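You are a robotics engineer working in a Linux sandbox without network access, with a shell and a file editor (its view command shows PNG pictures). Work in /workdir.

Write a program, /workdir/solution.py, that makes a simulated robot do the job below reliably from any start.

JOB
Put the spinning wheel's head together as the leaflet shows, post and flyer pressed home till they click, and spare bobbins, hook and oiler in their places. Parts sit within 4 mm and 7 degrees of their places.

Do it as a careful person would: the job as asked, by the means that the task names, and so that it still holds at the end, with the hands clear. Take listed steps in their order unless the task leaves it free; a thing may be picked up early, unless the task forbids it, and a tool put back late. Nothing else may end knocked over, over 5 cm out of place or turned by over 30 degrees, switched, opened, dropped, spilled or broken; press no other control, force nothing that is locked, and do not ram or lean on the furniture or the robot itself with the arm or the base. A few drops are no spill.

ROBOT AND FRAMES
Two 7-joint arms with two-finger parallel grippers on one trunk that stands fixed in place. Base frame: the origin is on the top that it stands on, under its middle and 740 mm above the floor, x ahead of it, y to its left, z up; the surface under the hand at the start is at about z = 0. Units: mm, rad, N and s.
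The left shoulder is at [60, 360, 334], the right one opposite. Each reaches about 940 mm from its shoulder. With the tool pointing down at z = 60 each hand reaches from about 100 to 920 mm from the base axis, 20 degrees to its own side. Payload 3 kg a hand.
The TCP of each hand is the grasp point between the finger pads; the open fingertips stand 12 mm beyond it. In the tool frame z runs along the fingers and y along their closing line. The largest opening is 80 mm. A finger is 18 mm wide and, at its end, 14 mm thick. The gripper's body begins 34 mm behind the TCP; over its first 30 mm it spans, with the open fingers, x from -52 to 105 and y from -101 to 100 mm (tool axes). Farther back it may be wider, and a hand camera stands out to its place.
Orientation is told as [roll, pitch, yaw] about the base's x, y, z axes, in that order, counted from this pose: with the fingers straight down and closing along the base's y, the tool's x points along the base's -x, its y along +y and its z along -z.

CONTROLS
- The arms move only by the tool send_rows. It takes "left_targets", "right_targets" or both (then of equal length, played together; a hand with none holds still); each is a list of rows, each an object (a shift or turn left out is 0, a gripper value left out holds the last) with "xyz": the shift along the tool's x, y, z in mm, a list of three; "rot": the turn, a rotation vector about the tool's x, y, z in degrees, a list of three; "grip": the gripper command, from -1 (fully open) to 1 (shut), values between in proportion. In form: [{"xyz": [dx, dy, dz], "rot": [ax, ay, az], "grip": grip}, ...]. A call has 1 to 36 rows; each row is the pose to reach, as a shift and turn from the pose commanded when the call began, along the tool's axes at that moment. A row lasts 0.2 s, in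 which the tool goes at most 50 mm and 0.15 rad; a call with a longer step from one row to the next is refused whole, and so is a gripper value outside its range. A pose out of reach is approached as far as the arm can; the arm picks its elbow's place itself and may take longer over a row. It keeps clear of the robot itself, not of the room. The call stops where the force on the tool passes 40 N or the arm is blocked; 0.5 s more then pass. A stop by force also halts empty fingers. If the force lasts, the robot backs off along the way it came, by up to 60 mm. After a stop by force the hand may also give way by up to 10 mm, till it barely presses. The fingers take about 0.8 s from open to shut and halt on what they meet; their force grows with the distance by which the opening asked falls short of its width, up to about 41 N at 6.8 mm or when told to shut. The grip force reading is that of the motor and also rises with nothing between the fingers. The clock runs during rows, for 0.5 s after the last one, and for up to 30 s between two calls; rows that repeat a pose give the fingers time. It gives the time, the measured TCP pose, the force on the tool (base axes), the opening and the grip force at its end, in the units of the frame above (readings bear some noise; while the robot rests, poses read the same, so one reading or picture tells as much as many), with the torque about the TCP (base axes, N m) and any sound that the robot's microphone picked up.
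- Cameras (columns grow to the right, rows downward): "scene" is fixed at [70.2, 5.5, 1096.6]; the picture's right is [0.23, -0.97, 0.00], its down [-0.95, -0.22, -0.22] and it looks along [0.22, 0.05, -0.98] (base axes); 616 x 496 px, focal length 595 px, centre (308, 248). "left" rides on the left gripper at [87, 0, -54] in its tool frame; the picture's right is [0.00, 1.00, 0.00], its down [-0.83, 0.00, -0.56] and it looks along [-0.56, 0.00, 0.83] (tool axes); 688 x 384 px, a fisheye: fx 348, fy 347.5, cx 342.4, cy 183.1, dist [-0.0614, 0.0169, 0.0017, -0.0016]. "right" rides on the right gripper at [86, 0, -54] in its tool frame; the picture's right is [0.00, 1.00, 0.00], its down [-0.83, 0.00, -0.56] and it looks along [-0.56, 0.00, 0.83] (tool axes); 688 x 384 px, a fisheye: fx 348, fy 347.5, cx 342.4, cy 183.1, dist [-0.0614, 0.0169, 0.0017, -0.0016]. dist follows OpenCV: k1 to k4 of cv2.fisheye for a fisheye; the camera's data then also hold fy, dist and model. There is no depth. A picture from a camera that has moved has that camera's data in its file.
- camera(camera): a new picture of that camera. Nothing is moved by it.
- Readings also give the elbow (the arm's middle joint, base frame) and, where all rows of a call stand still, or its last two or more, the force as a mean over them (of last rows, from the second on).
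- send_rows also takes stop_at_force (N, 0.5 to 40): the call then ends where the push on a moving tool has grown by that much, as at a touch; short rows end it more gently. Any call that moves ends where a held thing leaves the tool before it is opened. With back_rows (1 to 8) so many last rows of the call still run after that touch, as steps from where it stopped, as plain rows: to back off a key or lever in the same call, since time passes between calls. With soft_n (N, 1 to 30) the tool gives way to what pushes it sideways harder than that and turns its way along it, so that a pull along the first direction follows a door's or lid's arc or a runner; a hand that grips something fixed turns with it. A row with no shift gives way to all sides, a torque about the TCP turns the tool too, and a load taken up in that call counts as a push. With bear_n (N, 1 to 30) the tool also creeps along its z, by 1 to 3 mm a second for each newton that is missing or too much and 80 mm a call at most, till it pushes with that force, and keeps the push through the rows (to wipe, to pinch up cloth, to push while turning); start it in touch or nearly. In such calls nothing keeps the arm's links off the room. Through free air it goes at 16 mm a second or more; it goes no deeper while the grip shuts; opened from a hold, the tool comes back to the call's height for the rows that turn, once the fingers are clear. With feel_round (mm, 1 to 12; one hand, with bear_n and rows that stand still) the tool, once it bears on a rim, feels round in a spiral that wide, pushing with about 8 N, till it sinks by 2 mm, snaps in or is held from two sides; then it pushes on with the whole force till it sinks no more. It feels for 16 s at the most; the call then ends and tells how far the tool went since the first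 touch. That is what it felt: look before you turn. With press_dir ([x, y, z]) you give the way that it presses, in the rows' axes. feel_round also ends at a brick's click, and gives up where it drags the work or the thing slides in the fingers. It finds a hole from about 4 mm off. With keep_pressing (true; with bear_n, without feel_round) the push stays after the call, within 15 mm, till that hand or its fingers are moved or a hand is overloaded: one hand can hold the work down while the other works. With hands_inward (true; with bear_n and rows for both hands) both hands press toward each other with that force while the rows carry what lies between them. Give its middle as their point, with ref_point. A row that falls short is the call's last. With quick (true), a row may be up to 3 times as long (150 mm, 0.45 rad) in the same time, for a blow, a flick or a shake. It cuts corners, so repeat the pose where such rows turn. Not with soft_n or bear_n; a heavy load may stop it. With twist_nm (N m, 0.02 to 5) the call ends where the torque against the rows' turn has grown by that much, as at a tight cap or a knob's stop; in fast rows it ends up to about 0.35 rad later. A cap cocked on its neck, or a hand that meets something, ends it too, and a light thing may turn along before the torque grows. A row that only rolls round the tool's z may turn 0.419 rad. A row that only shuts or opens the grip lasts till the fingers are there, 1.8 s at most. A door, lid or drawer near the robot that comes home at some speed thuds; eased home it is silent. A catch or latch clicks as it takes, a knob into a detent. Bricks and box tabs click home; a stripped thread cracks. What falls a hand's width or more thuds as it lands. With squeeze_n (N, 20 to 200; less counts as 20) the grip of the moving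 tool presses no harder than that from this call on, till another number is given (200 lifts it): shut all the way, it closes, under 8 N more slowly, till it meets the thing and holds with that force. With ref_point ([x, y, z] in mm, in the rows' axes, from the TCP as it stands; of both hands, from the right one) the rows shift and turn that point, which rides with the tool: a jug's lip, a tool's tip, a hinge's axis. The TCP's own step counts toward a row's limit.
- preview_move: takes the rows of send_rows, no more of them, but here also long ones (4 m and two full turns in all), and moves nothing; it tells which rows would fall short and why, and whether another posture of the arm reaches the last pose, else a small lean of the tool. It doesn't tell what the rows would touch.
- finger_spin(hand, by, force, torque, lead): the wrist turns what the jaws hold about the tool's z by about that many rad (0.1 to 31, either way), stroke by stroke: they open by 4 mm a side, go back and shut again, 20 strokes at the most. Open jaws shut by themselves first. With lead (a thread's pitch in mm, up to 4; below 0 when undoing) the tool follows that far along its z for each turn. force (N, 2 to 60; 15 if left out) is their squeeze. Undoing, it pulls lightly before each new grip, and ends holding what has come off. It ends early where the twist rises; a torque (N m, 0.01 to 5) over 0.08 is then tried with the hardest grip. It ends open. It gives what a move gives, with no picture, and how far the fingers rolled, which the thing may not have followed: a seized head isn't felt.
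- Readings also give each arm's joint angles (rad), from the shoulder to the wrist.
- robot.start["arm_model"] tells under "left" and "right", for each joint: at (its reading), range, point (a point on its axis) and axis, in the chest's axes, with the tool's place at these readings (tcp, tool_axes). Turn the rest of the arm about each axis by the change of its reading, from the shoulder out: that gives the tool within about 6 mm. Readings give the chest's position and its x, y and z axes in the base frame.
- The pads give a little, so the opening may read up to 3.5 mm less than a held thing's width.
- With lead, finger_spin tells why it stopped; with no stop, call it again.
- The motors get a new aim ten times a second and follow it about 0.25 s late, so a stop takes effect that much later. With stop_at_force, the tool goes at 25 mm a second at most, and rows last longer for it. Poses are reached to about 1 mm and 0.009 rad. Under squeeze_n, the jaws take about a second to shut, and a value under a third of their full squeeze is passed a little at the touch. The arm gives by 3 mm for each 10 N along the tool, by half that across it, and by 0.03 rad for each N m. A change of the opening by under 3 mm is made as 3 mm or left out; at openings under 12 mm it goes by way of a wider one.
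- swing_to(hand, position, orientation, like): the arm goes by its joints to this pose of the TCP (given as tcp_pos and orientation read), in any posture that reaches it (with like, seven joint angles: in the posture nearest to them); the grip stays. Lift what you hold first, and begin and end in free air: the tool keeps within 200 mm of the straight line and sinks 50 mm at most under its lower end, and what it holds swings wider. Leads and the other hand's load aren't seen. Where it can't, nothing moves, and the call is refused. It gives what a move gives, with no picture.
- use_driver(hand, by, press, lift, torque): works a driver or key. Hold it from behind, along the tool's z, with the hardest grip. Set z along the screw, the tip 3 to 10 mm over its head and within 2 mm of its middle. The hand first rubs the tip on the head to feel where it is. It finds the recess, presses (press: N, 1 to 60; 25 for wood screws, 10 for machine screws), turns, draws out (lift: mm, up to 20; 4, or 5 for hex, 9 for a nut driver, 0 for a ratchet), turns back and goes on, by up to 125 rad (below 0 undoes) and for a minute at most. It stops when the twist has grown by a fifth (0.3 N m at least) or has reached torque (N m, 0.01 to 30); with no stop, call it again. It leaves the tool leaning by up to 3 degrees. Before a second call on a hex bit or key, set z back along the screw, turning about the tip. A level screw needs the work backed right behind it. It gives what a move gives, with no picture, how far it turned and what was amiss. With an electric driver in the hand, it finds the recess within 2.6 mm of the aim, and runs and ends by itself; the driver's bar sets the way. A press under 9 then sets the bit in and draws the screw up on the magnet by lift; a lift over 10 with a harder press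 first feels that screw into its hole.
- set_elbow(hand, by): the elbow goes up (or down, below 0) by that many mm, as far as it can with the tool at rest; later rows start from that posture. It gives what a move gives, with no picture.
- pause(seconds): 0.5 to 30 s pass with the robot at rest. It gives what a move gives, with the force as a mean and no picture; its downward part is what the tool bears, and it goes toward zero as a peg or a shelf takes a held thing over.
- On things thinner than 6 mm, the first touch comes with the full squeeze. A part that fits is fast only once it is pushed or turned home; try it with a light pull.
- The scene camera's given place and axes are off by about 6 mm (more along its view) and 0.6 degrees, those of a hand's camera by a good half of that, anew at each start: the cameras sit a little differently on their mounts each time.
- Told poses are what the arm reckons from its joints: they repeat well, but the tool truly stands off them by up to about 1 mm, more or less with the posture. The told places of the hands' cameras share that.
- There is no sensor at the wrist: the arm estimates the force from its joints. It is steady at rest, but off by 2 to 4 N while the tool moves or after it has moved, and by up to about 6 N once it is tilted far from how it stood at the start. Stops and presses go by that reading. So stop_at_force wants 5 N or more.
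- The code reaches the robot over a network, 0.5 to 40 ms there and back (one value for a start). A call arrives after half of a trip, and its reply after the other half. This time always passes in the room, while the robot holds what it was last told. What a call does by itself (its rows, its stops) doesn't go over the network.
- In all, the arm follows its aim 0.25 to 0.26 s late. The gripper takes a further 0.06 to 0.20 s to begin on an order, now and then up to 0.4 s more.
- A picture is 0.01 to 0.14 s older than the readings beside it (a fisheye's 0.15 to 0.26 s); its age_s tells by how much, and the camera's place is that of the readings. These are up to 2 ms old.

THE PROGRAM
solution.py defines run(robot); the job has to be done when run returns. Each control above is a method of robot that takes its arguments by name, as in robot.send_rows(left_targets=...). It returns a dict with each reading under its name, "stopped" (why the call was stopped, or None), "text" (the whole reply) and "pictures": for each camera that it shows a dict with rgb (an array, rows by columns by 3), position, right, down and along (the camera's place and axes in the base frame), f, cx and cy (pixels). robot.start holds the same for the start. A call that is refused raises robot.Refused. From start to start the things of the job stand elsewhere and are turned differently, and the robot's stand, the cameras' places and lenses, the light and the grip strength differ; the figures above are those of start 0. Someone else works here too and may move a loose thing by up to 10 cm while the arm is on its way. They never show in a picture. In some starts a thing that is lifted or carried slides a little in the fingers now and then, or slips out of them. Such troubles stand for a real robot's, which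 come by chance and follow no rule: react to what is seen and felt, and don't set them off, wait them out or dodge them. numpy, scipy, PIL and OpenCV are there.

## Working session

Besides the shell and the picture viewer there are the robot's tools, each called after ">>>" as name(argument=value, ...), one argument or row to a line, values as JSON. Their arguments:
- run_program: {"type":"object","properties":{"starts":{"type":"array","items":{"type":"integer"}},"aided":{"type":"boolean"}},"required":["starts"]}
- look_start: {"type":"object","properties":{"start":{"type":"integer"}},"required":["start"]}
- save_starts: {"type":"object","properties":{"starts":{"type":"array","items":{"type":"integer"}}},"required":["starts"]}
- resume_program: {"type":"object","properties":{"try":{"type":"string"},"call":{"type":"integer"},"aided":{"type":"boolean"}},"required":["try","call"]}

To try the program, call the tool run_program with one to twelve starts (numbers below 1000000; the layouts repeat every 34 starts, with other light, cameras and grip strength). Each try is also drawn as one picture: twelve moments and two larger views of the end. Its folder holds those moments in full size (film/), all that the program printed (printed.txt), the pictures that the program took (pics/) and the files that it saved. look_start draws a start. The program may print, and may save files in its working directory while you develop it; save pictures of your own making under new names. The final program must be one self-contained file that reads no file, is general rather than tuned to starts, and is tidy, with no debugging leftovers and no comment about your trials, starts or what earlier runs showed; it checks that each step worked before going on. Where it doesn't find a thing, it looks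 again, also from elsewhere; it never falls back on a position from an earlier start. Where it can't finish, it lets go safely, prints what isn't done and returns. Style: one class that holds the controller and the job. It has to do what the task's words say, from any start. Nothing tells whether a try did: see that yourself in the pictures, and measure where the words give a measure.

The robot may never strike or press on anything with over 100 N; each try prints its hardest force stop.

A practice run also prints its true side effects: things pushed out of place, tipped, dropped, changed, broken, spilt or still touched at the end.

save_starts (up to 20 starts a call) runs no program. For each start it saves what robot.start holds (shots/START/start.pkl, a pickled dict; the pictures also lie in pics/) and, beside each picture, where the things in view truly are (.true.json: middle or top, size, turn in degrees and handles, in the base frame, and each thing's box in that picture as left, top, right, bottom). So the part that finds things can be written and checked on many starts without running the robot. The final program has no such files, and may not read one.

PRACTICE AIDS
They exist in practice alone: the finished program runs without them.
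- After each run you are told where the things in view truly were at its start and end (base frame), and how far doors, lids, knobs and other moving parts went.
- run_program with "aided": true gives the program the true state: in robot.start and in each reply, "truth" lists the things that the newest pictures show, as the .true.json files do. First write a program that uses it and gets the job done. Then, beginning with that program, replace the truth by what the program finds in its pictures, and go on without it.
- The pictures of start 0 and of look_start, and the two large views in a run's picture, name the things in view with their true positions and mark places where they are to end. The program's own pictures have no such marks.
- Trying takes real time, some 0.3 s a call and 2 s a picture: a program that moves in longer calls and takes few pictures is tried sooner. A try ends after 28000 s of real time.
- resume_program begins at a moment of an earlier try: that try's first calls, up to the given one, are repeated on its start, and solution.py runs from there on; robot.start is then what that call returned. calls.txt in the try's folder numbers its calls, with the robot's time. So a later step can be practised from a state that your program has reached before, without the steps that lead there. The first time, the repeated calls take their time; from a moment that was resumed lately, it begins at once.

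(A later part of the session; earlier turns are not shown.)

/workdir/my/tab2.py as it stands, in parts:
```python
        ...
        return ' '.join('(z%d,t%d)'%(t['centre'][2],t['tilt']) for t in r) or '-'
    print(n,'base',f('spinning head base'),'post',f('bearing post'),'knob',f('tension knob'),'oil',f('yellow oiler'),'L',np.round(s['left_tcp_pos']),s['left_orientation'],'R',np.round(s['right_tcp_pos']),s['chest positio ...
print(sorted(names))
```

View /workdir/my/leaf.png

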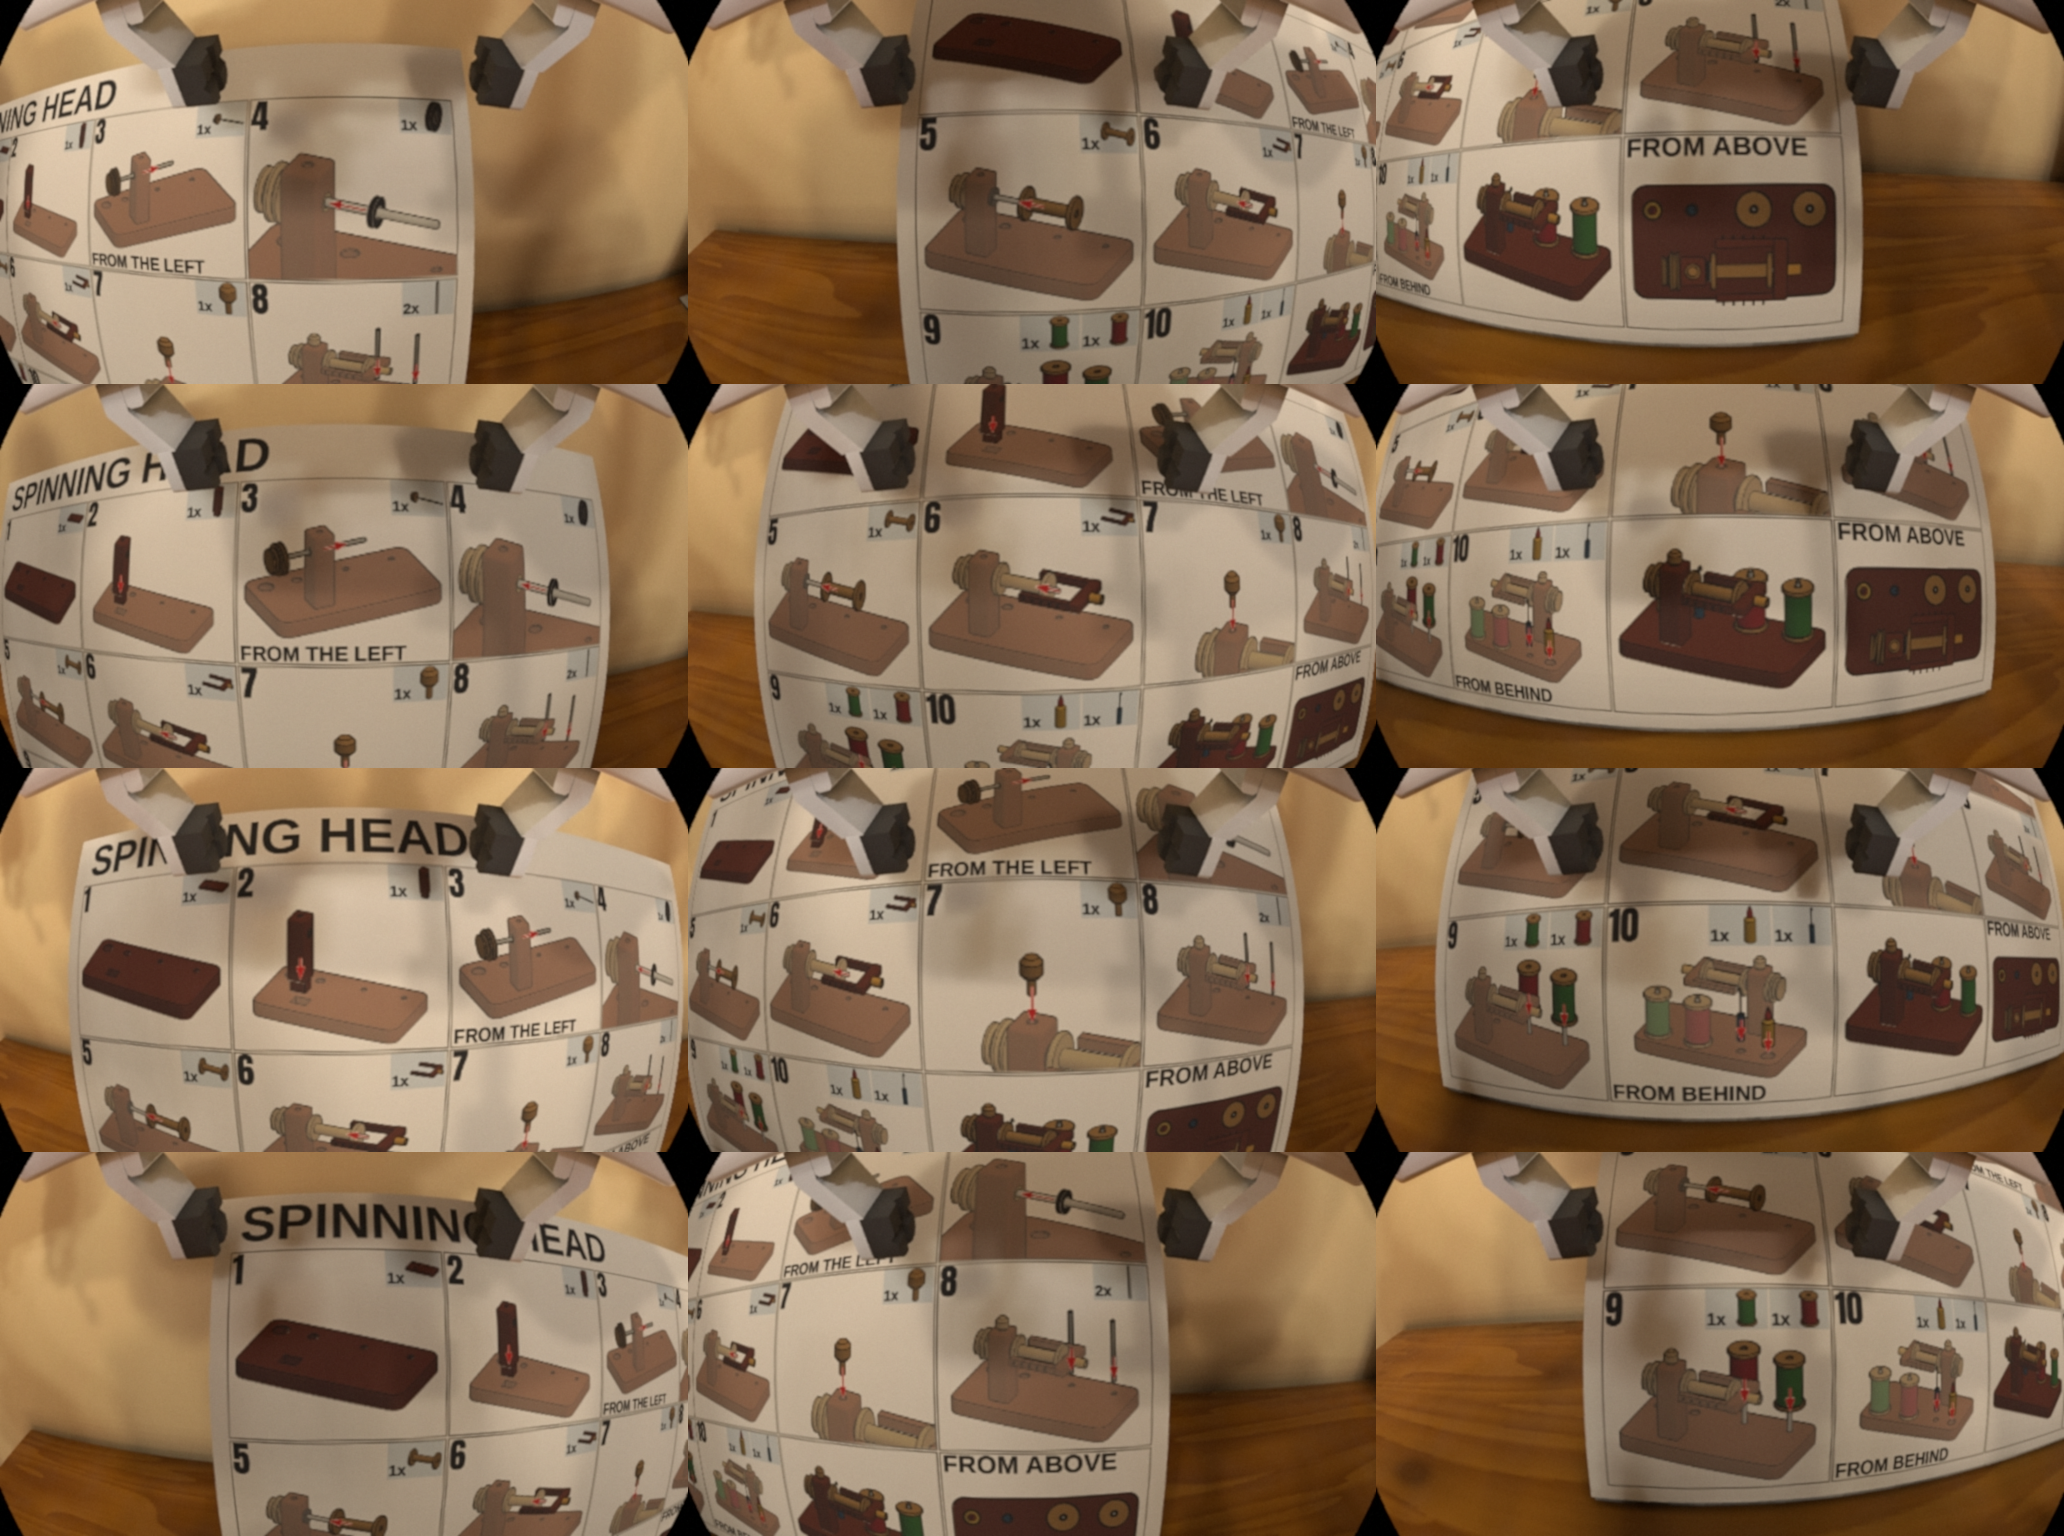

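```bash
cd /workdir
cat > solution.py <<'E'
import numpy as np, json, os, pickle
from scipy.spatial.transform import Rotation as Rot
R0=np.diag([-1.,1,-1])
def rmat(o): return Rot.from_euler('xyz',o).as_matrix()@R0
class A:
    def __init__(s,r):
        s.r=r; s.st=r.start; s.log=[]
    def pose(s,h): return np.array(s.st[h+'_tcp_pos']), rmat(s.st[h+'_orientation'])
    def move(s,h,p,R):
        p0,Ra=s.pose(h)
        d=Ra.T@(np.array(p)-p0); w=Rot.from_matrix(Ra.T@R).as_rotvec()
        n=int(max(np.linalg.norm(d)/45,np.linalg.norm(w)/0.14))+1
        rows=[{'xyz':list(d*i/n),'rot':list(np.degrees(w)*i/n)} for i in range(1,n+1)]
        rows.append(rows[-1]); rows.append(rows[-1])
        s.st=s.r.send_rows(**{h+'_targets':rows})
        return s.st
    def look(s,h,t,yaw,pitch,d,tag):
        R=rmat([0,np.radians(pitch),np.radians(yaw)])
        c=np.array(t)-d*(R@np.array([-0.562,0,0.827]))
        p=c-R@np.array([86,0,-54])
        s.move(h,p,R)
        q=s.r.camera(camera=h)
        print(tag,len(s.log),np.round(p),s.st[h+'_tcp_pos'],s.st['stopped'],s.st[h+'_joint angles'])
        s.log.append(dict(tag=tag,hand=h,pic=q['pictures'][h],st={k:v for k,v in s.st.items() if k!='pictures'},truth=q.get('truth')))
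def run(robot):
    a=A(robot)
    a.move('right',[400,-400,350],rmat([0,0,0]))
    L='left'
    a.move(L,[400,350,350],rmat([0,0,0]))
    for yaw in [0,-60,-120,-60,0,60,120]:
        a.look(L,[316,308,40],yaw,10,280,'sb')
    a.look(L,[248,340,45],90,0,170,'spindle')
    a.look(L,[248,320,45],0,0,170,'spindle')
    a.look(L,[248,320,45],0,30,190,'spindle')
    a.move(L,[350,400,300],rmat([0,0,0]))
    a.look(L,[315,383,70],-60,-15,200,'hook')
    a.look(L,[315,383,70],-120,-15,200,'hook')
    a.move(L,[350,450,300],rmat([0,0,-1]))
    a.look(L,[304,533,18],0,0,190,'post')
    a.look(L,[304,533,18],90,10,190,'post')
    a.look(L,[304,533,18],160,0,190,'post')
    a.move(L,[350,400,330],rmat([0,0,1]))
    a.move(L,[400,200,300],rmat([0,0,0]))
    a.look(L,[429,174,45],30,-5,200,'oiler')
    a.move(L,[300,200,300],rmat([0,0,0]))
    for yaw in [0,-60,-120,-170]:
        a.look(L,[284,15,30],yaw,15,280,'base')
    a.move(L,[250,200,300],rmat([0,0,-2.5]))
    a.look(L,[107,211,20],-190,0,170,'knob')
    a.move(L,[300,400,350],rmat([0,0,-1.5]))
    Rr='right'
    for yaw in [0,60,120,60,0,-60,-120]:
        a.look(Rr,[315,-263,40],yaw,10,280,'bb')
    a.look(Rr,[340,-225,38],-90,0,170,'flyer')
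    a.look(Rr,[245,-220,30],-90,0,160,'washer')
    a.look(Rr,[245,-220,30],0,0,160,'washer')
    a.look(Rr,[340,-225,38],0,30,200,'flyer')
    a.move(Rr,[350,-250,300],rmat([0,0,0.5]))
    a.look(Rr,[340,-235,38],90,10,230,'flyer')
    a.look(Rr,[250,-260,40],90,0,200,'bobbin')
    a.move(Rr,[330,-150,300],rmat([0,0,1.5]))
    for yaw in [120,60,0]:
        a.look(Rr,[284,15,30],yaw,15,280,'base')
    pickle.dump(a.log,open('log.pkl','wb'))
E
```

```text
(no output)
```

>>> run_program(
  starts=[0],
  aided=true,
)

```text
start 0: the program ran to its end; ended at 111 s after 85 calls; force stops 0; side effects: none; picture: runs/005_start0/film.png
truly, at the start (base frame, mm): spinning head base middle [284.0, 15.0, 15.0], turned -171.0 degrees; whorl spindle middle [248.0, 305.0, 47.0], turned -10.0 degrees; leather washer middle [244.0, -182.0, 25.0], turned -177.0 degrees; empty bobbin middle [250.0, -279.0, 46.0], turned -177.0 degrees; tension knob middle [107.0, 211.0, 20.0], turned 160.0 degrees; blue threading hook middle [315.0, 383.0, 61.0], turned -88.0 degrees; yellow oiler middle [429.0, 174.0, 40.0], turned -45.0 degrees; steel bobbin pin middle [396.0, 236.0, 65.0], turned -88.0 degrees; red wool bobbin middle [320.0, -333.0, 63.0], turned -87.0 degrees; steel bobbin pin middle [393.0, 311.0, 65.0], turned -88.0 degrees; green wool bobbin middle [395.0, -330.0, 63.0], turned -87.0 degrees; bearing post middle [304.0, 533.0, 18.0], turned 176.0 degrees; wooden flyer middle [340.0, -225.0, 38.0], turned 90.0 degrees; spinning head leaflet middle [618.0, 8.0, 133.0], turned -89.0 degrees; bobbin board middle [315.0, -263.0, 18.0], turned -87.0 degrees; spindle parts board middle [316.0, 308.0, 25.0], turned -88.0 degrees
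truly, at the end (base frame, mm): spinning head base middle [284.0, 15.0, 15.0], turned -171.0 degrees; whorl spindle middle [248.0, 305.0, 47.0], turned -10.0 degrees; leather washer middle [244.0, -182.0, 25.0], turned -177.0 degrees; empty bobbin middle [250.0, -279.0, 46.0], turned -177.0 degrees; tension knob middle [107.0, 211.0, 20.0], turned 160.0 degrees; blue threading hook middle [315.0, 383.0, 61.0], turned -88.0 degrees; yellow oiler middle [429.0, 174.0, 40.0], turned -45.0 degrees; steel bobbin pin middle [396.0, 236.0, 65.0], turned -88.0 degrees; red wool bobbin middle [320.0, -333.0, 63.0], turned -87.0 degrees; steel bobbin pin middle [393.0, 311.0, 65.0], turned -88.0 degrees; green wool bobbin middle [395.0, -330.0, 63.0], turned -87.0 degrees; bearing post middle [304.0, 533.0, 18.0], turned 176.0 degrees; wooden flyer middle [340.0, -225.0, 38.0], turned 90.0 degrees; spindle parts board middle [316.0, 308.0, 25.0], turned -88.0 degrees; bobbin board middle [315.0, -263.0, 18.0], turned -87.0 degrees; spinning head leaflet middle [618.0, 8.0, 133.0], turned -89.0 degrees
 530.0, 122.9] None [-1.909, -1.34, 1.518, 2.845, 1.442, 1.538, -0.042]
post 14 [324. 526. 121.] [324.2, 526.4, 121.3] None [-1.756, -1.443, 1.576, 2.869, 1.548, 1.449, 1.314]
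oiler 15 [398. 156. 154.] [397.0, 156.5, 154.2] None [-0.805, -1.037, 1.527, 2.662, 1.25, 1.038, 0.267]
base 16 [261.  15. 220.] [261.1, 14.8, 220.4] None [-0.471, -0.948, 1.332, 2.491, 1.052, 1.471, 0.192]
base 17 [273.  35. 220.] [272.7, 34.5, 219.8] None [-0.421, -0.826, 1.36, 2.473, 0.749, 1.323, -0.667]
base 18 [295.  35. 220.] [295.3, 35.9, 220.0] None [-0.269, -0.71, 1.314, 2.573, 0.539, 0.983, -1.508]
base 19 [307.  19. 220.] [306.6, 18.2, 220.1] None [-0.084, -0.527, 1.171, 2.679, 0.408, 0.63, -2.243]
knob 20 [116. 209. 107.] [214.0, 202.4, 247.7] None [-0.157, -1.719, 0.988, 3.033, 1.004, 1.777, -2.786]
bb 21 [ 276. -263.  227.] [276.2, -263.8, 227.2] None [0.304, -0.815, 0.086, 3.03, 0.138, 1.094, 0.284]
bb 22 [ 295. -297.  227.] [294.9, -296.3, 227.2] None [0.447, -0.815, -0.133, 3.032, -0.234, 1.068, -0.56]
bb 23 [ 335. -297.  227.] [334.7, -297.9, 227.1] None [0.572, -0.787, -0.337, 3.03, -0.531, 0.904, -1.426]
bb 24 [ 295. -297.  227.] [295.2, -296.6, 227.1] None [0.433, -0.81, -0.115, 3.03, -0.223, 1.066, -0.564]
bb 25 [ 276. -263.  227.] [275.2, -263.4, 227.3] None [0.337, -0.819, 0.047, 3.032, 0.115, 1.094, 0.305]
bb 26 [ 295. -229.  227.] [295.2, -228.2, 227.0] None [0.211, -0.789, 0.258, 3.028, 0.435, 0.958, 1.176]
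bb 27 [ 335. -229.  227.] [335.3, -229.3, 227.9] None [-0.101, -0.82, 0.628, 3.004, 0.768, 0.857, 1.963]
flyer 28 [ 340. -215.  125.] [340.3, -215.3, 124.5] None [-0.358, -0.342, 1.033, 2.955, 0.696, 0.461, 1.58]
washer 29 [ 245. -216.  108.] [275.1, -216.3, 113.4] None [-0.396, -1.232, 1.545, 3.033, 1.504, 1.236, 1.293]
washer 30 [ 241. -220.  108.] [274.0, -215.4, 113.0] None [-0.393, -1.408, 1.593, 3.033, 1.576, 1.407, 1.157]
flyer 31 [ 373. -225.  148.] [311.1, -219.0, 125.6] None [-0.78, -1.18, 1.471, 2.862, 1.356, 1.435, 0.426]
flyer 32 [ 340. -254.  180.] [340.3, -253.6, 179.2] None [-0.515, -0.867, 1.176, 2.915, 0.812, 0.937, -1.709]
bobbin 33 [ 250. -286.  151.] [295.2, -269.9, 165.1] None [-0.532, -1.494, 1.384, 3.032, 1.293, 1.475, -1.984]
base 34 [295.  -5. 220.] [295.4, -4.9, 219.5] None [0.157, -0.195, 0.902, 2.512, -0.098, 0.888, -0.986]
base 35 [273.  -5. 220.] [273.3, -5.6, 219.7] None [0.042, -0.173, 0.986, 2.452, 0.148, 1.051, -0.138]
base 36 [261.  15. 220.] [261.0, 15.4, 220.2] None [0.009, -0.215, 0.993, 2.491, 0.489, 0.983, 0.66]
```

```bash
cd /workdir; cat > my/show.py <<'E'
import pickle,sys
from PIL import Image, ImageDraw
def sheet(log,idx,out,cols=3,rot=True,scale=1):
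    w,h=int(688*scale),int(384*scale)
    W=Image.new('RGB',(w*cols,h*((len(idx)+cols-1)//cols)))
    for k,i in enumerate(idx):
        im=Image.fromarray(log[i]['pic']['rgb'])
        if rot: im=im.rotate(180)
        im=im.resize((w,h),Image.LANCZOS)
        ImageDraw.Draw(im).text((5,5),str(i)+' '+log[i].get('tag',''),fill=(0,255,0))
        W.paste(im,(w*(k%cols),h*(k//cols)))
    W.save(out)
if __name__=='__main__':
    log=pickle.load(open(sys.argv[1],'rb'))
    sheet(log,[int(x) for x in sys.argv[2].split(',')],'my/v.png',int(sys.argv[3]) if len(sys.argv)>3 else 3,True,float(sys.argv[4]) if len(sys.argv)>4 else 1)
E
python3 my/show.py runs/005_start0/log.pkl 0,2,5,6,7,8,10,11,12,13,14,15; head -14 runs/005_start0/printed.txt
```

```text
sb 0 [277. 308. 227.] [276.6, 308.5, 227.3] None [-0.365, -1.04, 0.672, 3.028, 0.586, 1.295, -0.265]
sb 1 [296. 342. 227.] [297.1, 342.0, 227.5] None [-0.487, -1.093, 0.812, 3.032, 0.585, 1.201, -1.377]
sb 2 [336. 342. 227.] [335.1, 342.2, 226.8] None [-0.574, -1.122, 0.948, 3.032, 0.798, 1.045, -2.52]
sb 3 [296. 342. 227.] [296.7, 341.9, 227.7] None [-0.689, -1.339, 1.03, 3.002, 0.831, 1.403, -1.592]
sb 4 [277. 308. 227.] [276.9, 308.5, 226.7] None [-0.754, -1.442, 1.04, 2.969, 0.93, 1.674, -0.607]
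sb 5 [296. 274. 227.] [296.0, 273.7, 227.4] None [-0.745, -1.421, 1.028, 2.964, 1.093, 1.676, 0.459]
sb 6 [336. 274. 227.] [335.4, 273.4, 227.8] None [-0.759, -1.431, 1.089, 2.965, 1.246, 1.529, 1.478]
spindle 7 [248. 330. 132.] [315.4, 286.4, 205.3] None [-0.737, -1.531, 1.169, 3.032, 1.3, 1.597, 1.337]
spindle 8 [238. 320. 132.] [315.5, 286.3, 205.3] None [-0.742, -1.536, 1.171, 3.03, 1.302, 1.604, 1.326]
spindle 9 [282. 320. 145.] [281.0, 320.6, 144.8] None [-0.969, -0.714, 1.265, 2.862, 0.703, 1.288, -0.452]
hook 10 [288. 430. 171.] [306.9, 422.5, 208.3] None [-1.386, -1.724, 1.178, 3.037, 1.354, 1.866, -1.993]
hook 11 [342. 430. 171.] [342.3, 429.3, 171.2] None [-1.538, -1.173, 1.314, 2.805, 1.154, 1.541, -3.285]
post 12 [283. 533. 121.] [282.5, 533.2, 121.2] None [-1.742, -1.346, 1.55, 2.96, 1.506, 1.354, -1.553]
post 13 [304. 530. 123.] [303.9, 530.0, 122.9] None [-1.909, -1.34, 1.518, 2.845, 1.442, 1.538, -0.042]
```

View /workdir/my/v.png

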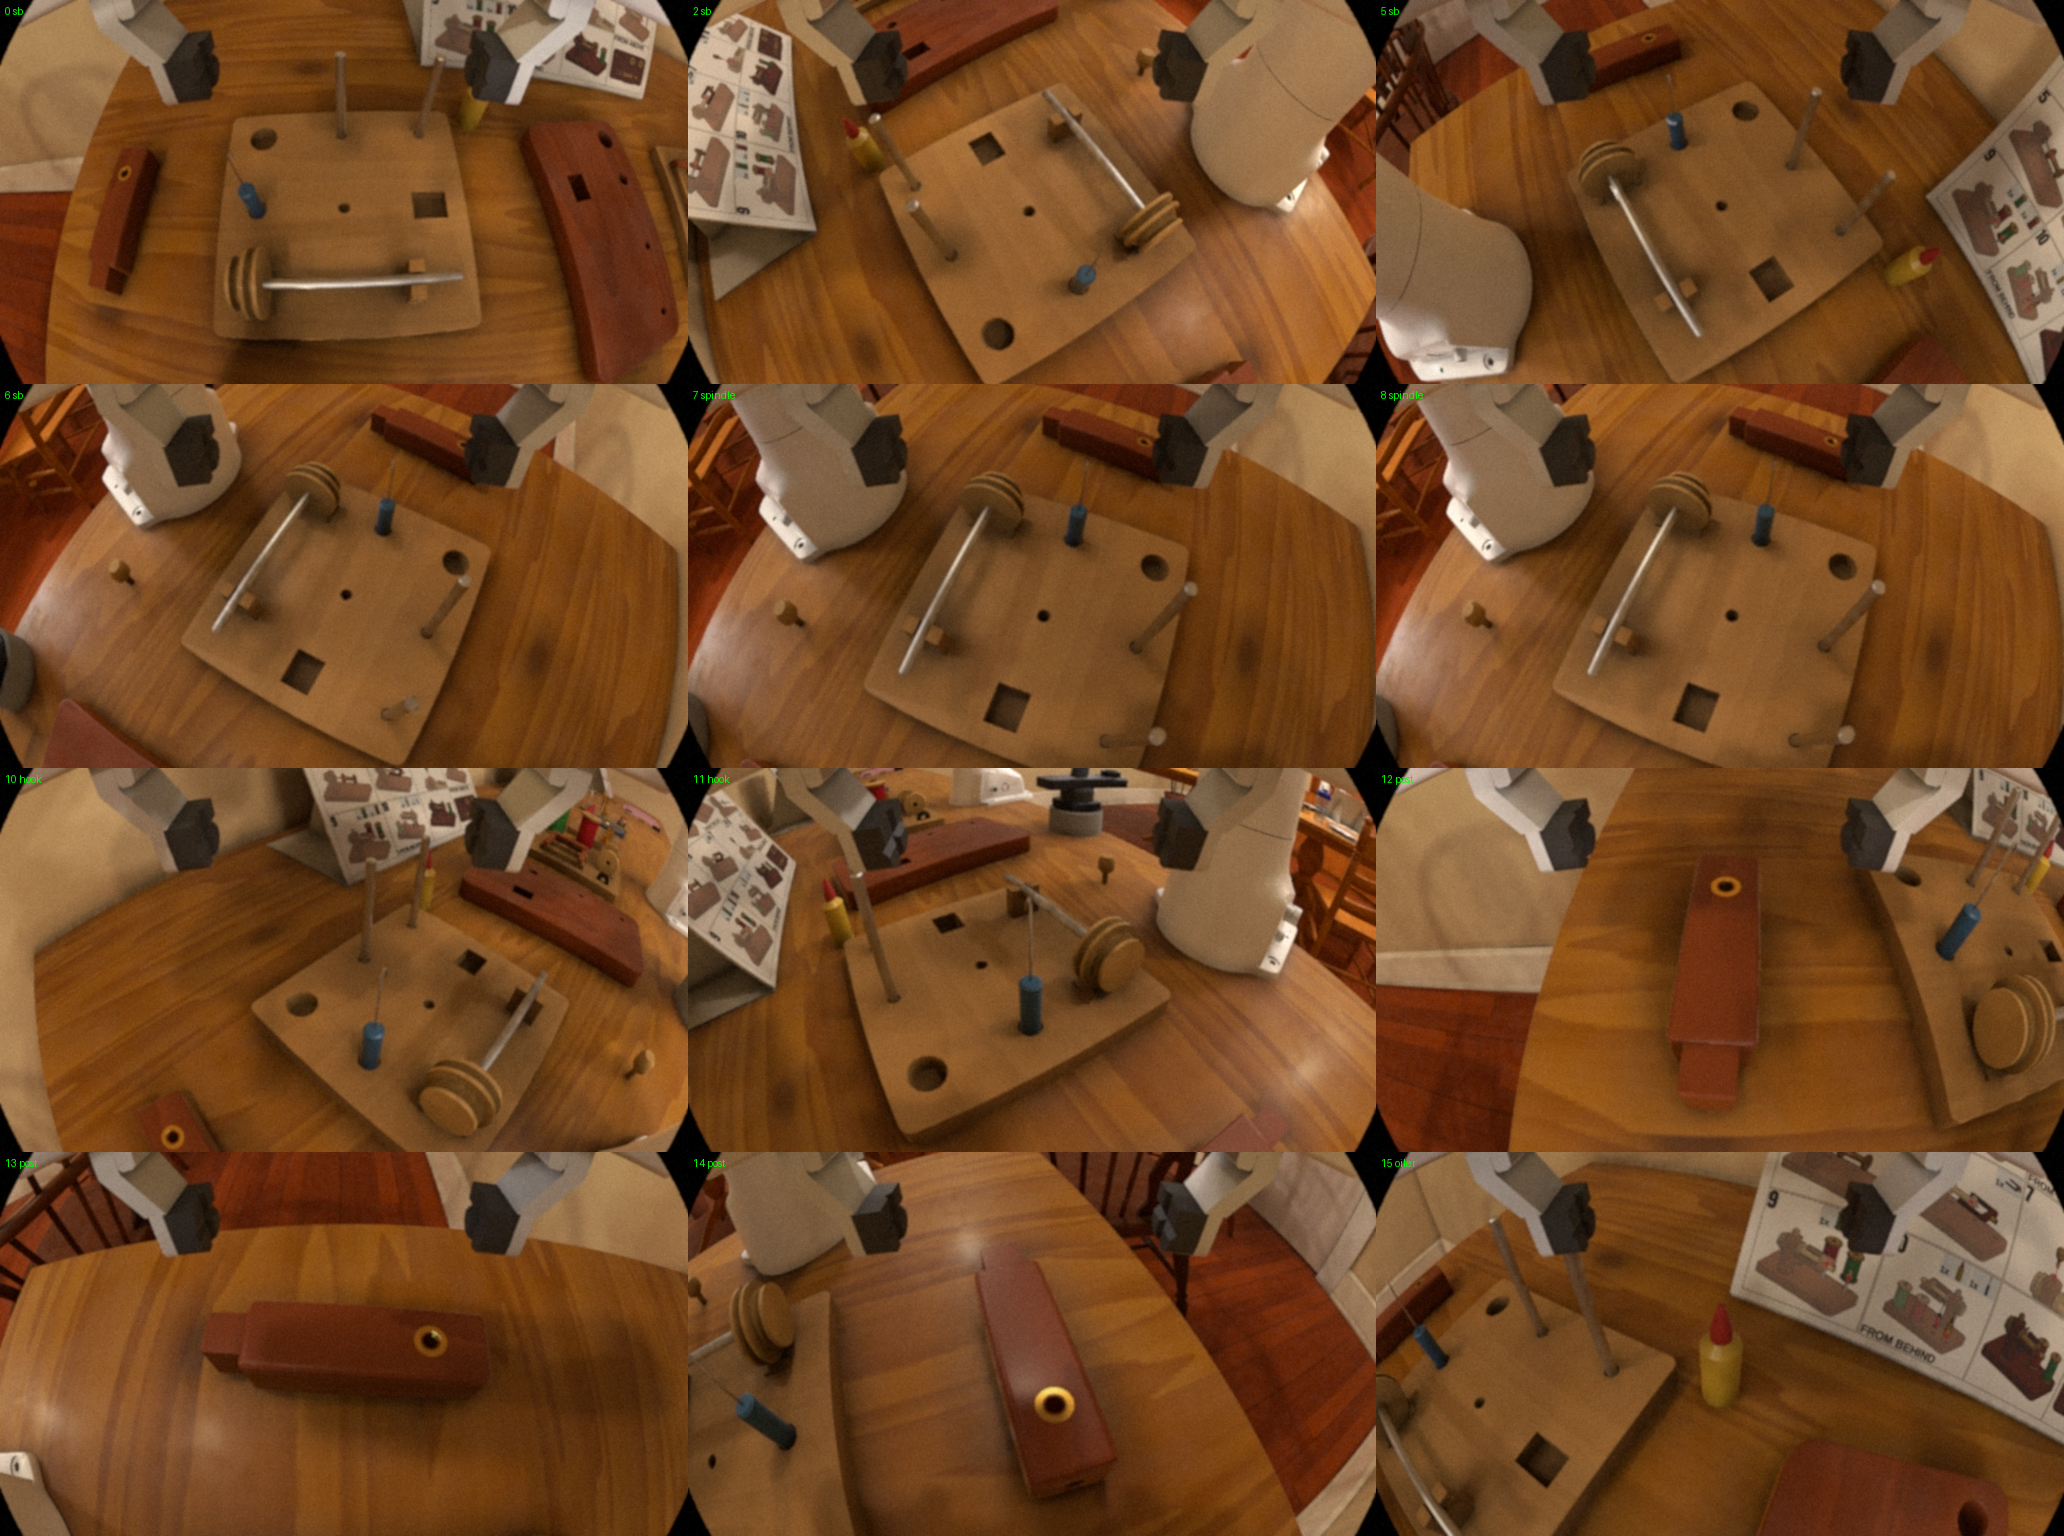

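```bash
cd /workdir; python3 my/show.py runs/005_start0/log.pkl 16,18,19,21,22,23,27,28,29,31,32,33
```

```text
(no output)
```

View /workdir/my/v.png

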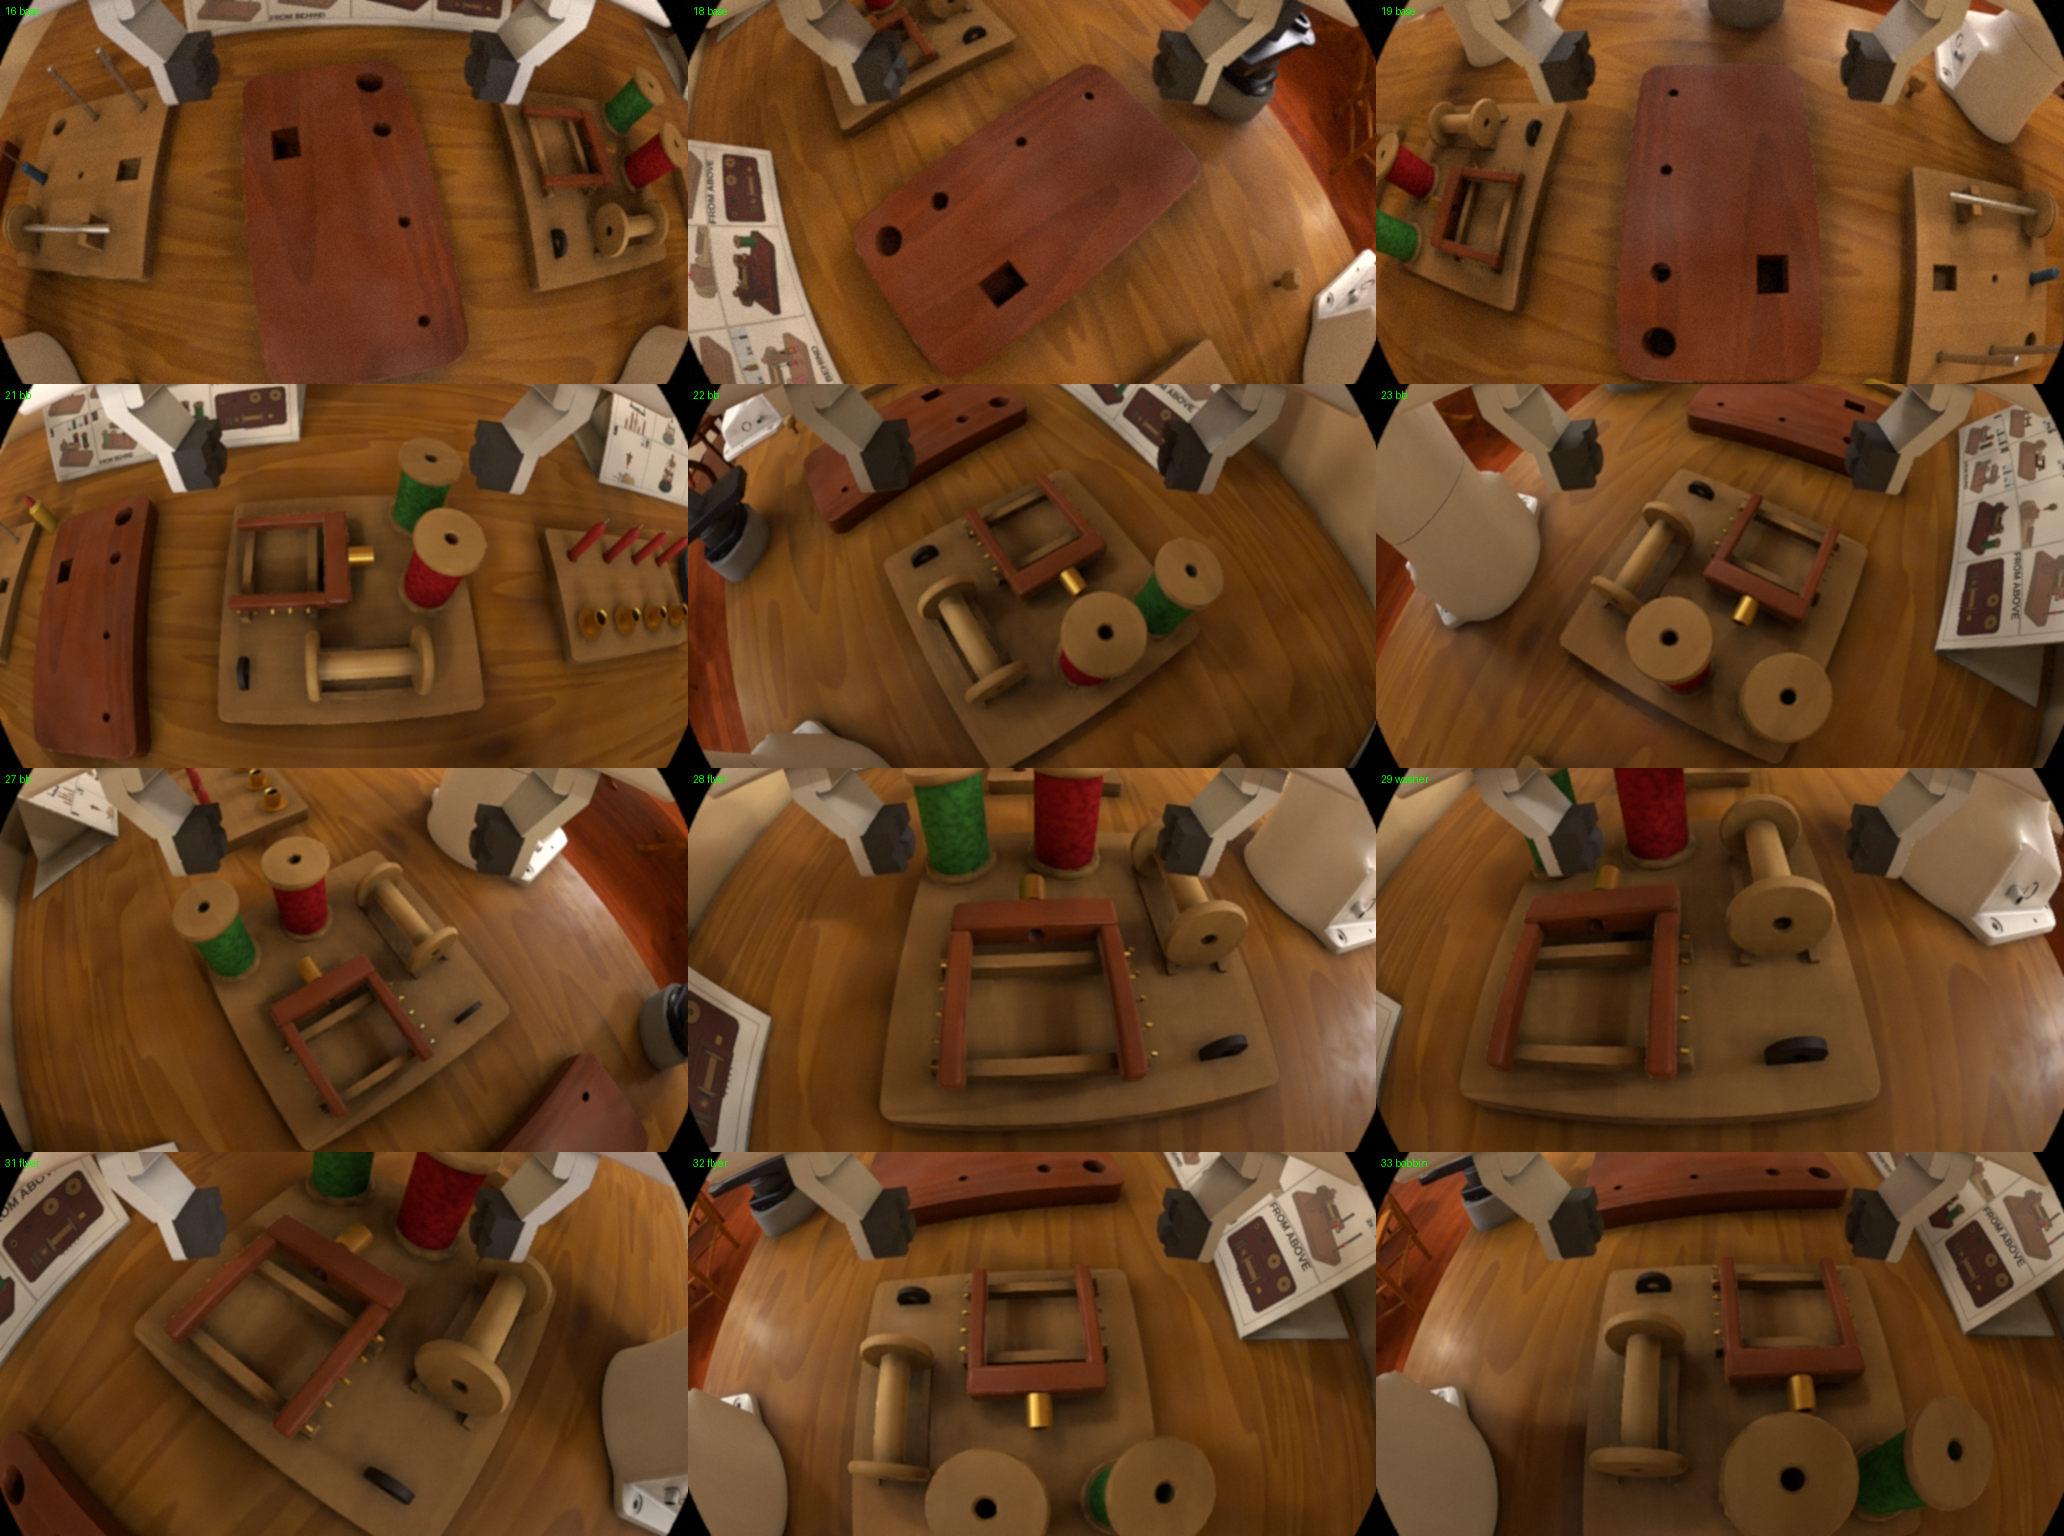

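```bash
cd /workdir; cat > my/lib.py <<'E'
import numpy as np, cv2, pickle
from scipy.spatial.transform import Rotation as Rot
R0=np.diag([-1.,1,-1])
def rmat(o): return Rot.from_euler('xyz',o).as_matrix()@R0
def Rz(d): return Rot.from_euler('z',d,degrees=True).as_matrix()
class Cam:
    def __init__(s,p,corr=None):
        s.rgb=p['rgb']; s.R=np.array([p['right'],p['down'],p['along']],float).T
        u,_,vt=np.linalg.svd(s.R); s.R=u@vt
        s.c=np.array(p['position'],float)
        if corr is not None:
            s.c=s.c+s.R@corr[:3]; s.R=s.R@Rot.from_rotvec(corr[3:6]).as_matrix()
        s.f=np.array([p['f'],p.get('fy',p['f'])]); s.pp=np.array([p['cx'],p['cy']],float); s.k=p.get('dist') if p.get('model')=='fisheye' else None
        if corr is not None and len(corr)>6:
            s.f=s.f*(1+corr[6]); s.pp=s.pp+corr[7:9]
    def proj(s,P):
        q=(np.asarray(P,float)-s.c)@s.R
        if s.k is None: return q[...,:2]/q[...,2:]*s.f+s.pp
        r=np.hypot(q[...,0],q[...,1])+1e-12; t=np.arctan2(r,q[...,2]); t2=t*t; k=s.k
        td=t*(1+t2*(k[0]+t2*(k[1]+t2*(k[2]+t2*k[3]))))
        return q[...,:2]*(td/r)[...,None]*s.f+s.pp
    def ray(s,uv):
        m=(np.asarray(uv,float)-s.pp)/s.f
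        if s.k is None: d=np.concatenate([m,np.ones_like(m[...,:1])],-1)
        else:
            td=np.linalg.norm(m,axis=-1)+1e-12; t=td.copy(); k=s.k
            for _ in range(12):
                t2=t*t; t=td/(1+t2*(k[0]+t2*(k[1]+t2*(k[2]+t2*k[3]))))
            d=np.concatenate([m*(np.sin(t)/td)[...,None],np.cos(t)[...,None]],-1)
        d=d@s.R.T
        return d/np.linalg.norm(d,axis=-1,keepdims=True)
    def hit(s,uv,z):
        d=s.ray(uv); return s.c+d*((z-s.c[2])/d[...,2])[...,None]
    def rect(s,o,ex,ey,xr,yr,res):
        xs=np.arange(xr[0],xr[1],res); ys=np.arange(yr[1],yr[0],-res)
        P=np.array(o,float)+xs[None,:,None]*np.array(ex)+ys[:,None,None]*np.array(ey)
        uv=s.proj(P).astype(np.float32)
        return cv2.remap(s.rgb,uv[...,0],uv[...,1],cv2.INTER_CUBIC),xs,ys
def grid(im,xs,ys,step=10,gain=1.3):
    im=np.clip(im*gain,0,255).astype(np.uint8).copy(); res=xs[1]-xs[0]
    for x in np.arange(np.ceil(xs[0]/step)*step,xs[-1],step):
        c=int(round((x-xs[0])/res))
        for y in np.arange(np.ceil(ys[-1]/step)*step,ys[0],step):
            r=int(round((ys[0]-y)/res)); im[max(r-1,0):r+1,max(c-1,0):c+1]=(0,255,255)
        if int(round(x/step))%2==0: cv2.putText(im,'%d'%x,(c-10,10),0,0.35,(255,255,255),1)
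    for y in np.arange(np.ceil(ys[-1]/step)*step,ys[0],step):
        if int(round(y/step))%2==0: cv2.putText(im,'%d'%y,(0,int((ys[0]-y)/res)+4),0,0.35,(255,255,255),1)
    return im
def tile(ims,cols,out):
    h=max(i.shape[0] for i in ims); w=max(i.shape[1] for i in ims)
    W=np.zeros((h*((len(ims)+cols-1)//cols),w*cols,3),np.uint8)
    for k,i in enumerate(ims): W[h*(k//cols):h*(k//cols)+i.shape[0],w*(k%cols):w*(k%cols)+i.shape[1]]=i
    cv2.imwrite(out,W[...,::-1])
E
cat > my/cal0.py <<'E'
import sys; sys.path.insert(0,'/workdir/my')
from lib import *
from scipy.optimize import least_squares
from scipy import ndimage as ni
log=pickle.load(open('/workdir/runs/005_start0/log.pkl','rb'))
Rb=Rz(-171); ob=np.array([284,15,30.])
H=np.array([[-70,-35],[-115,45],[-60,45],[28,45],[108,45.]])
obs=[]
for i in [16,17,18,19,34,35,36]:
    c=Cam(log[i]['pic'])
    im,xs,ys=c.rect(ob,Rb[:,0],Rb[:,1],(-160,160),(-90,90),0.25)
    g=cv2.GaussianBlur(im[...,0].astype(np.float32),(0,0),2)
    bg=cv2.medianBlur(cv2.resize(im[...,0],None,fx=.125,fy=.125),31); bg=cv2.resize(bg,g.shape[::-1]).astype(np.float32)
    m=g<0.68*bg
    m=ni.binary_fill_holes(m)
    lab,n=ni.label(m)
    out=[]
    for k in range(1,n+1):
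        rr,cc=np.nonzero(lab==k)
        if len(rr)<500: continue
        x,y=xs[cc].mean(),ys[rr].mean()
        d=np.linalg.norm(H-[x,y],axis=1); j=d.argmin()
        if d[j]<12 and len(rr)<16000:
            out.append((int(j),round(x,1),round(y,1),round((np.ptp(cc)+1)*.25,1),round((np.ptp(rr)+1)*.25,1)))
            obs.append((i,j,c.proj(ob+Rb@[x,y,0])))
    print(i,[tuple(float(v) for v in o) for o in sorted(out)])
def res(x):
    r=[]
    for i,j,uv in obs:
        c=Cam(log[i]['pic'],x[10:16] if log[i]['hand']=='left' else x[16:22])
        r.append(c.proj(ob+Rb@[x[2*j],x[2*j+1],0])-uv)
    return np.r_[np.concatenate(r),x[10:]/np.array([3,3,3,.006,.006,.006]*2)*0.2]
s=least_squares(res,np.r_[H.ravel(),np.zeros(12)],loss='soft_l1',f_scale=.5)
np.set_printoptions(precision=3,suppress=True,linewidth=200)
print(s.x[:10].reshape(5,2),s.x[10:16],s.x[16:],np.std(s.fun)); print(s.fun.round(1))
np.save('/workdir/my/cal0.npy',s.x[10:])
E
python3 my/cal0.py
```

```text
16 [(1.0, -113.4, 44.1, 23.0, 25.5), (2.0, -59.2, 44.4, 14.8, 16.5), (3.0, 26.7, 45.0, 9.5, 9.5), (4.0, 107.6, 45.2, 9.2, 9.5)]
17 [(0.0, -60.6, -40.7, 31.0, 24.8), (1.0, -115.2, 45.0, 22.5, 26.0), (2.0, -60.1, 45.1, 14.5, 15.5), (3.0, 25.7, 46.0, 9.0, 9.2), (4.0, 106.5, 46.5, 9.8, 10.0)]
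18 [(0.0, -60.0, -39.5, 30.5, 24.8), (1.0, -115.4, 46.1, 24.8, 26.5), (2.0, -60.3, 46.7, 15.8, 16.5), (3.0, 25.7, 47.3, 10.2, 9.8), (4.0, 107.1, 47.5, 8.8, 9.8)]
19 [(0.0, -59.4, -39.1, 31.0, 25.0), (1.0, -114.5, 46.3, 24.8, 26.5), (2.0, -59.3, 46.6, 16.2, 15.8), (3.0, 26.7, 47.4, 10.0, 10.0), (4.0, 108.0, 47.7, 9.2, 9.8)]
34 [(0.0, -61.8, -41.1, 30.5, 25.0), (1.0, -115.9, 44.4, 22.2, 25.8), (2.0, -61.4, 44.4, 15.0, 16.0), (3.0, 23.8, 44.8, 9.5, 9.8), (4.0, 104.2, 44.8, 9.5, 9.8)]
35 [(0.0, -60.9, -39.4, 30.5, 24.5), (1.0, -115.4, 45.9, 22.5, 25.5), (2.0, -60.7, 46.1, 15.2, 16.2), (3.0, 24.6, 46.5, 9.2, 9.8), (4.0, 105.0, 46.7, 9.8, 10.0)]
36 [(0.0, -59.0, -39.2, 30.8, 24.2), (1.0, -113.8, 46.1, 24.8, 26.5), (2.0, -58.2, 45.9, 13.8, 16.0), (3.0, 26.6, 47.0, 9.0, 9.8), (4.0, 107.2, 46.8, 9.0, 9.8)]
[[ -60.302  -41.038]
 [-115.846   45.629]
 [ -60.107   45.836]
 [  26.728   46.486]
 [ 108.783   46.559]] [-1.372 -1.276 -2.789 -0.004  0.001 -0.   ] [ 0.383  0.927 -5.504  0.003  0.005  0.001] 0.3958087395121138
[ 0.3  1.1  0.2  0.6  0.2  0.8  0.1  0.3  0.4  0.   0.4  0.2 -0.1 -0.6  0.3 -0.   0.2  0.1 -0.   0.  -0.3 -0.3 -0.3 -0.6 -0.4 -0.3  0.2 -0.4  0.1  0.  -0.   0.1 -0.6 -0.2 -0.4 -0.  -0.6 -0.   0.5
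  0.4  0.9  0.3  0.8 -0.   0.5 -0.2  0.9  0.3 -0.1  0.   0.1 -0.2 -0.  -0.3  0.  -0.5 -0.1 -0.3 -0.7 -0.1 -0.9  0.7 -0.5  0.1 -0.7  0.3 -0.9 -0.1 -0.1 -0.1 -0.2 -0.1  0.  -0.   0.   0.1 -0.4  0.1
  0.2  0. ]
```

```bash
cd /workdir; cat > my/meas.py <<'E'
import sys; sys.path.insert(0,'/workdir/my')
from lib import *
log=pickle.load(open('/workdir/runs/005_start0/log.pkl','rb'))
cal=np.load('/workdir/my/cal0.npy')
def C(i): return Cam(log[i]['pic'],cal[:6] if log[i]['hand']=='left' else cal[6:])
def rev(i,o,ax,xr,yr,res=0.2,step=10):
    c=C(i); o=np.array(o,float); ax=np.array(ax,float); ey=np.cross(ax,o-c.c); ey/=np.linalg.norm(ey)
    return grid(*c.rect(o,ax,ey,xr,yr,res),step=step)
def top(i,o,yaw,xr,yr,res=0.2,step=10):
    R=Rz(yaw); return grid(*C(i).rect(o,R[:,0],R[:,1],xr,yr,res),step=step)
E
cat > my/t.py <<'E'
from meas import *
a=Rz(-88)[:,0]
ims=[rev(9,[248,305,47],a,(-100,100),(-35,35)),rev(0,[248,305,47],a,(-100,100),(-35,35)),
 top(13,[304,533,36],-4,(-100,100),(-35,35)),top(12,[304,533,36],-4,(-100,100),(-35,35)),
 rev(11,[315,383,61],[0,0,1],(-100,100),(-35,35)),rev(15,[429,174,40],[0,0,1],(-100,100),(-35,35)),
 rev(21,[250,-279,46],Rz(-87)[:,0],(-100,100),(-35,35)),rev(28,[320,-333,63],[0,0,1],(-100,100),(-35,35))]
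tile(ims,2,'/workdir/my/v.png')
E
cd my; python3 t.py
```

```text
(no output)
```

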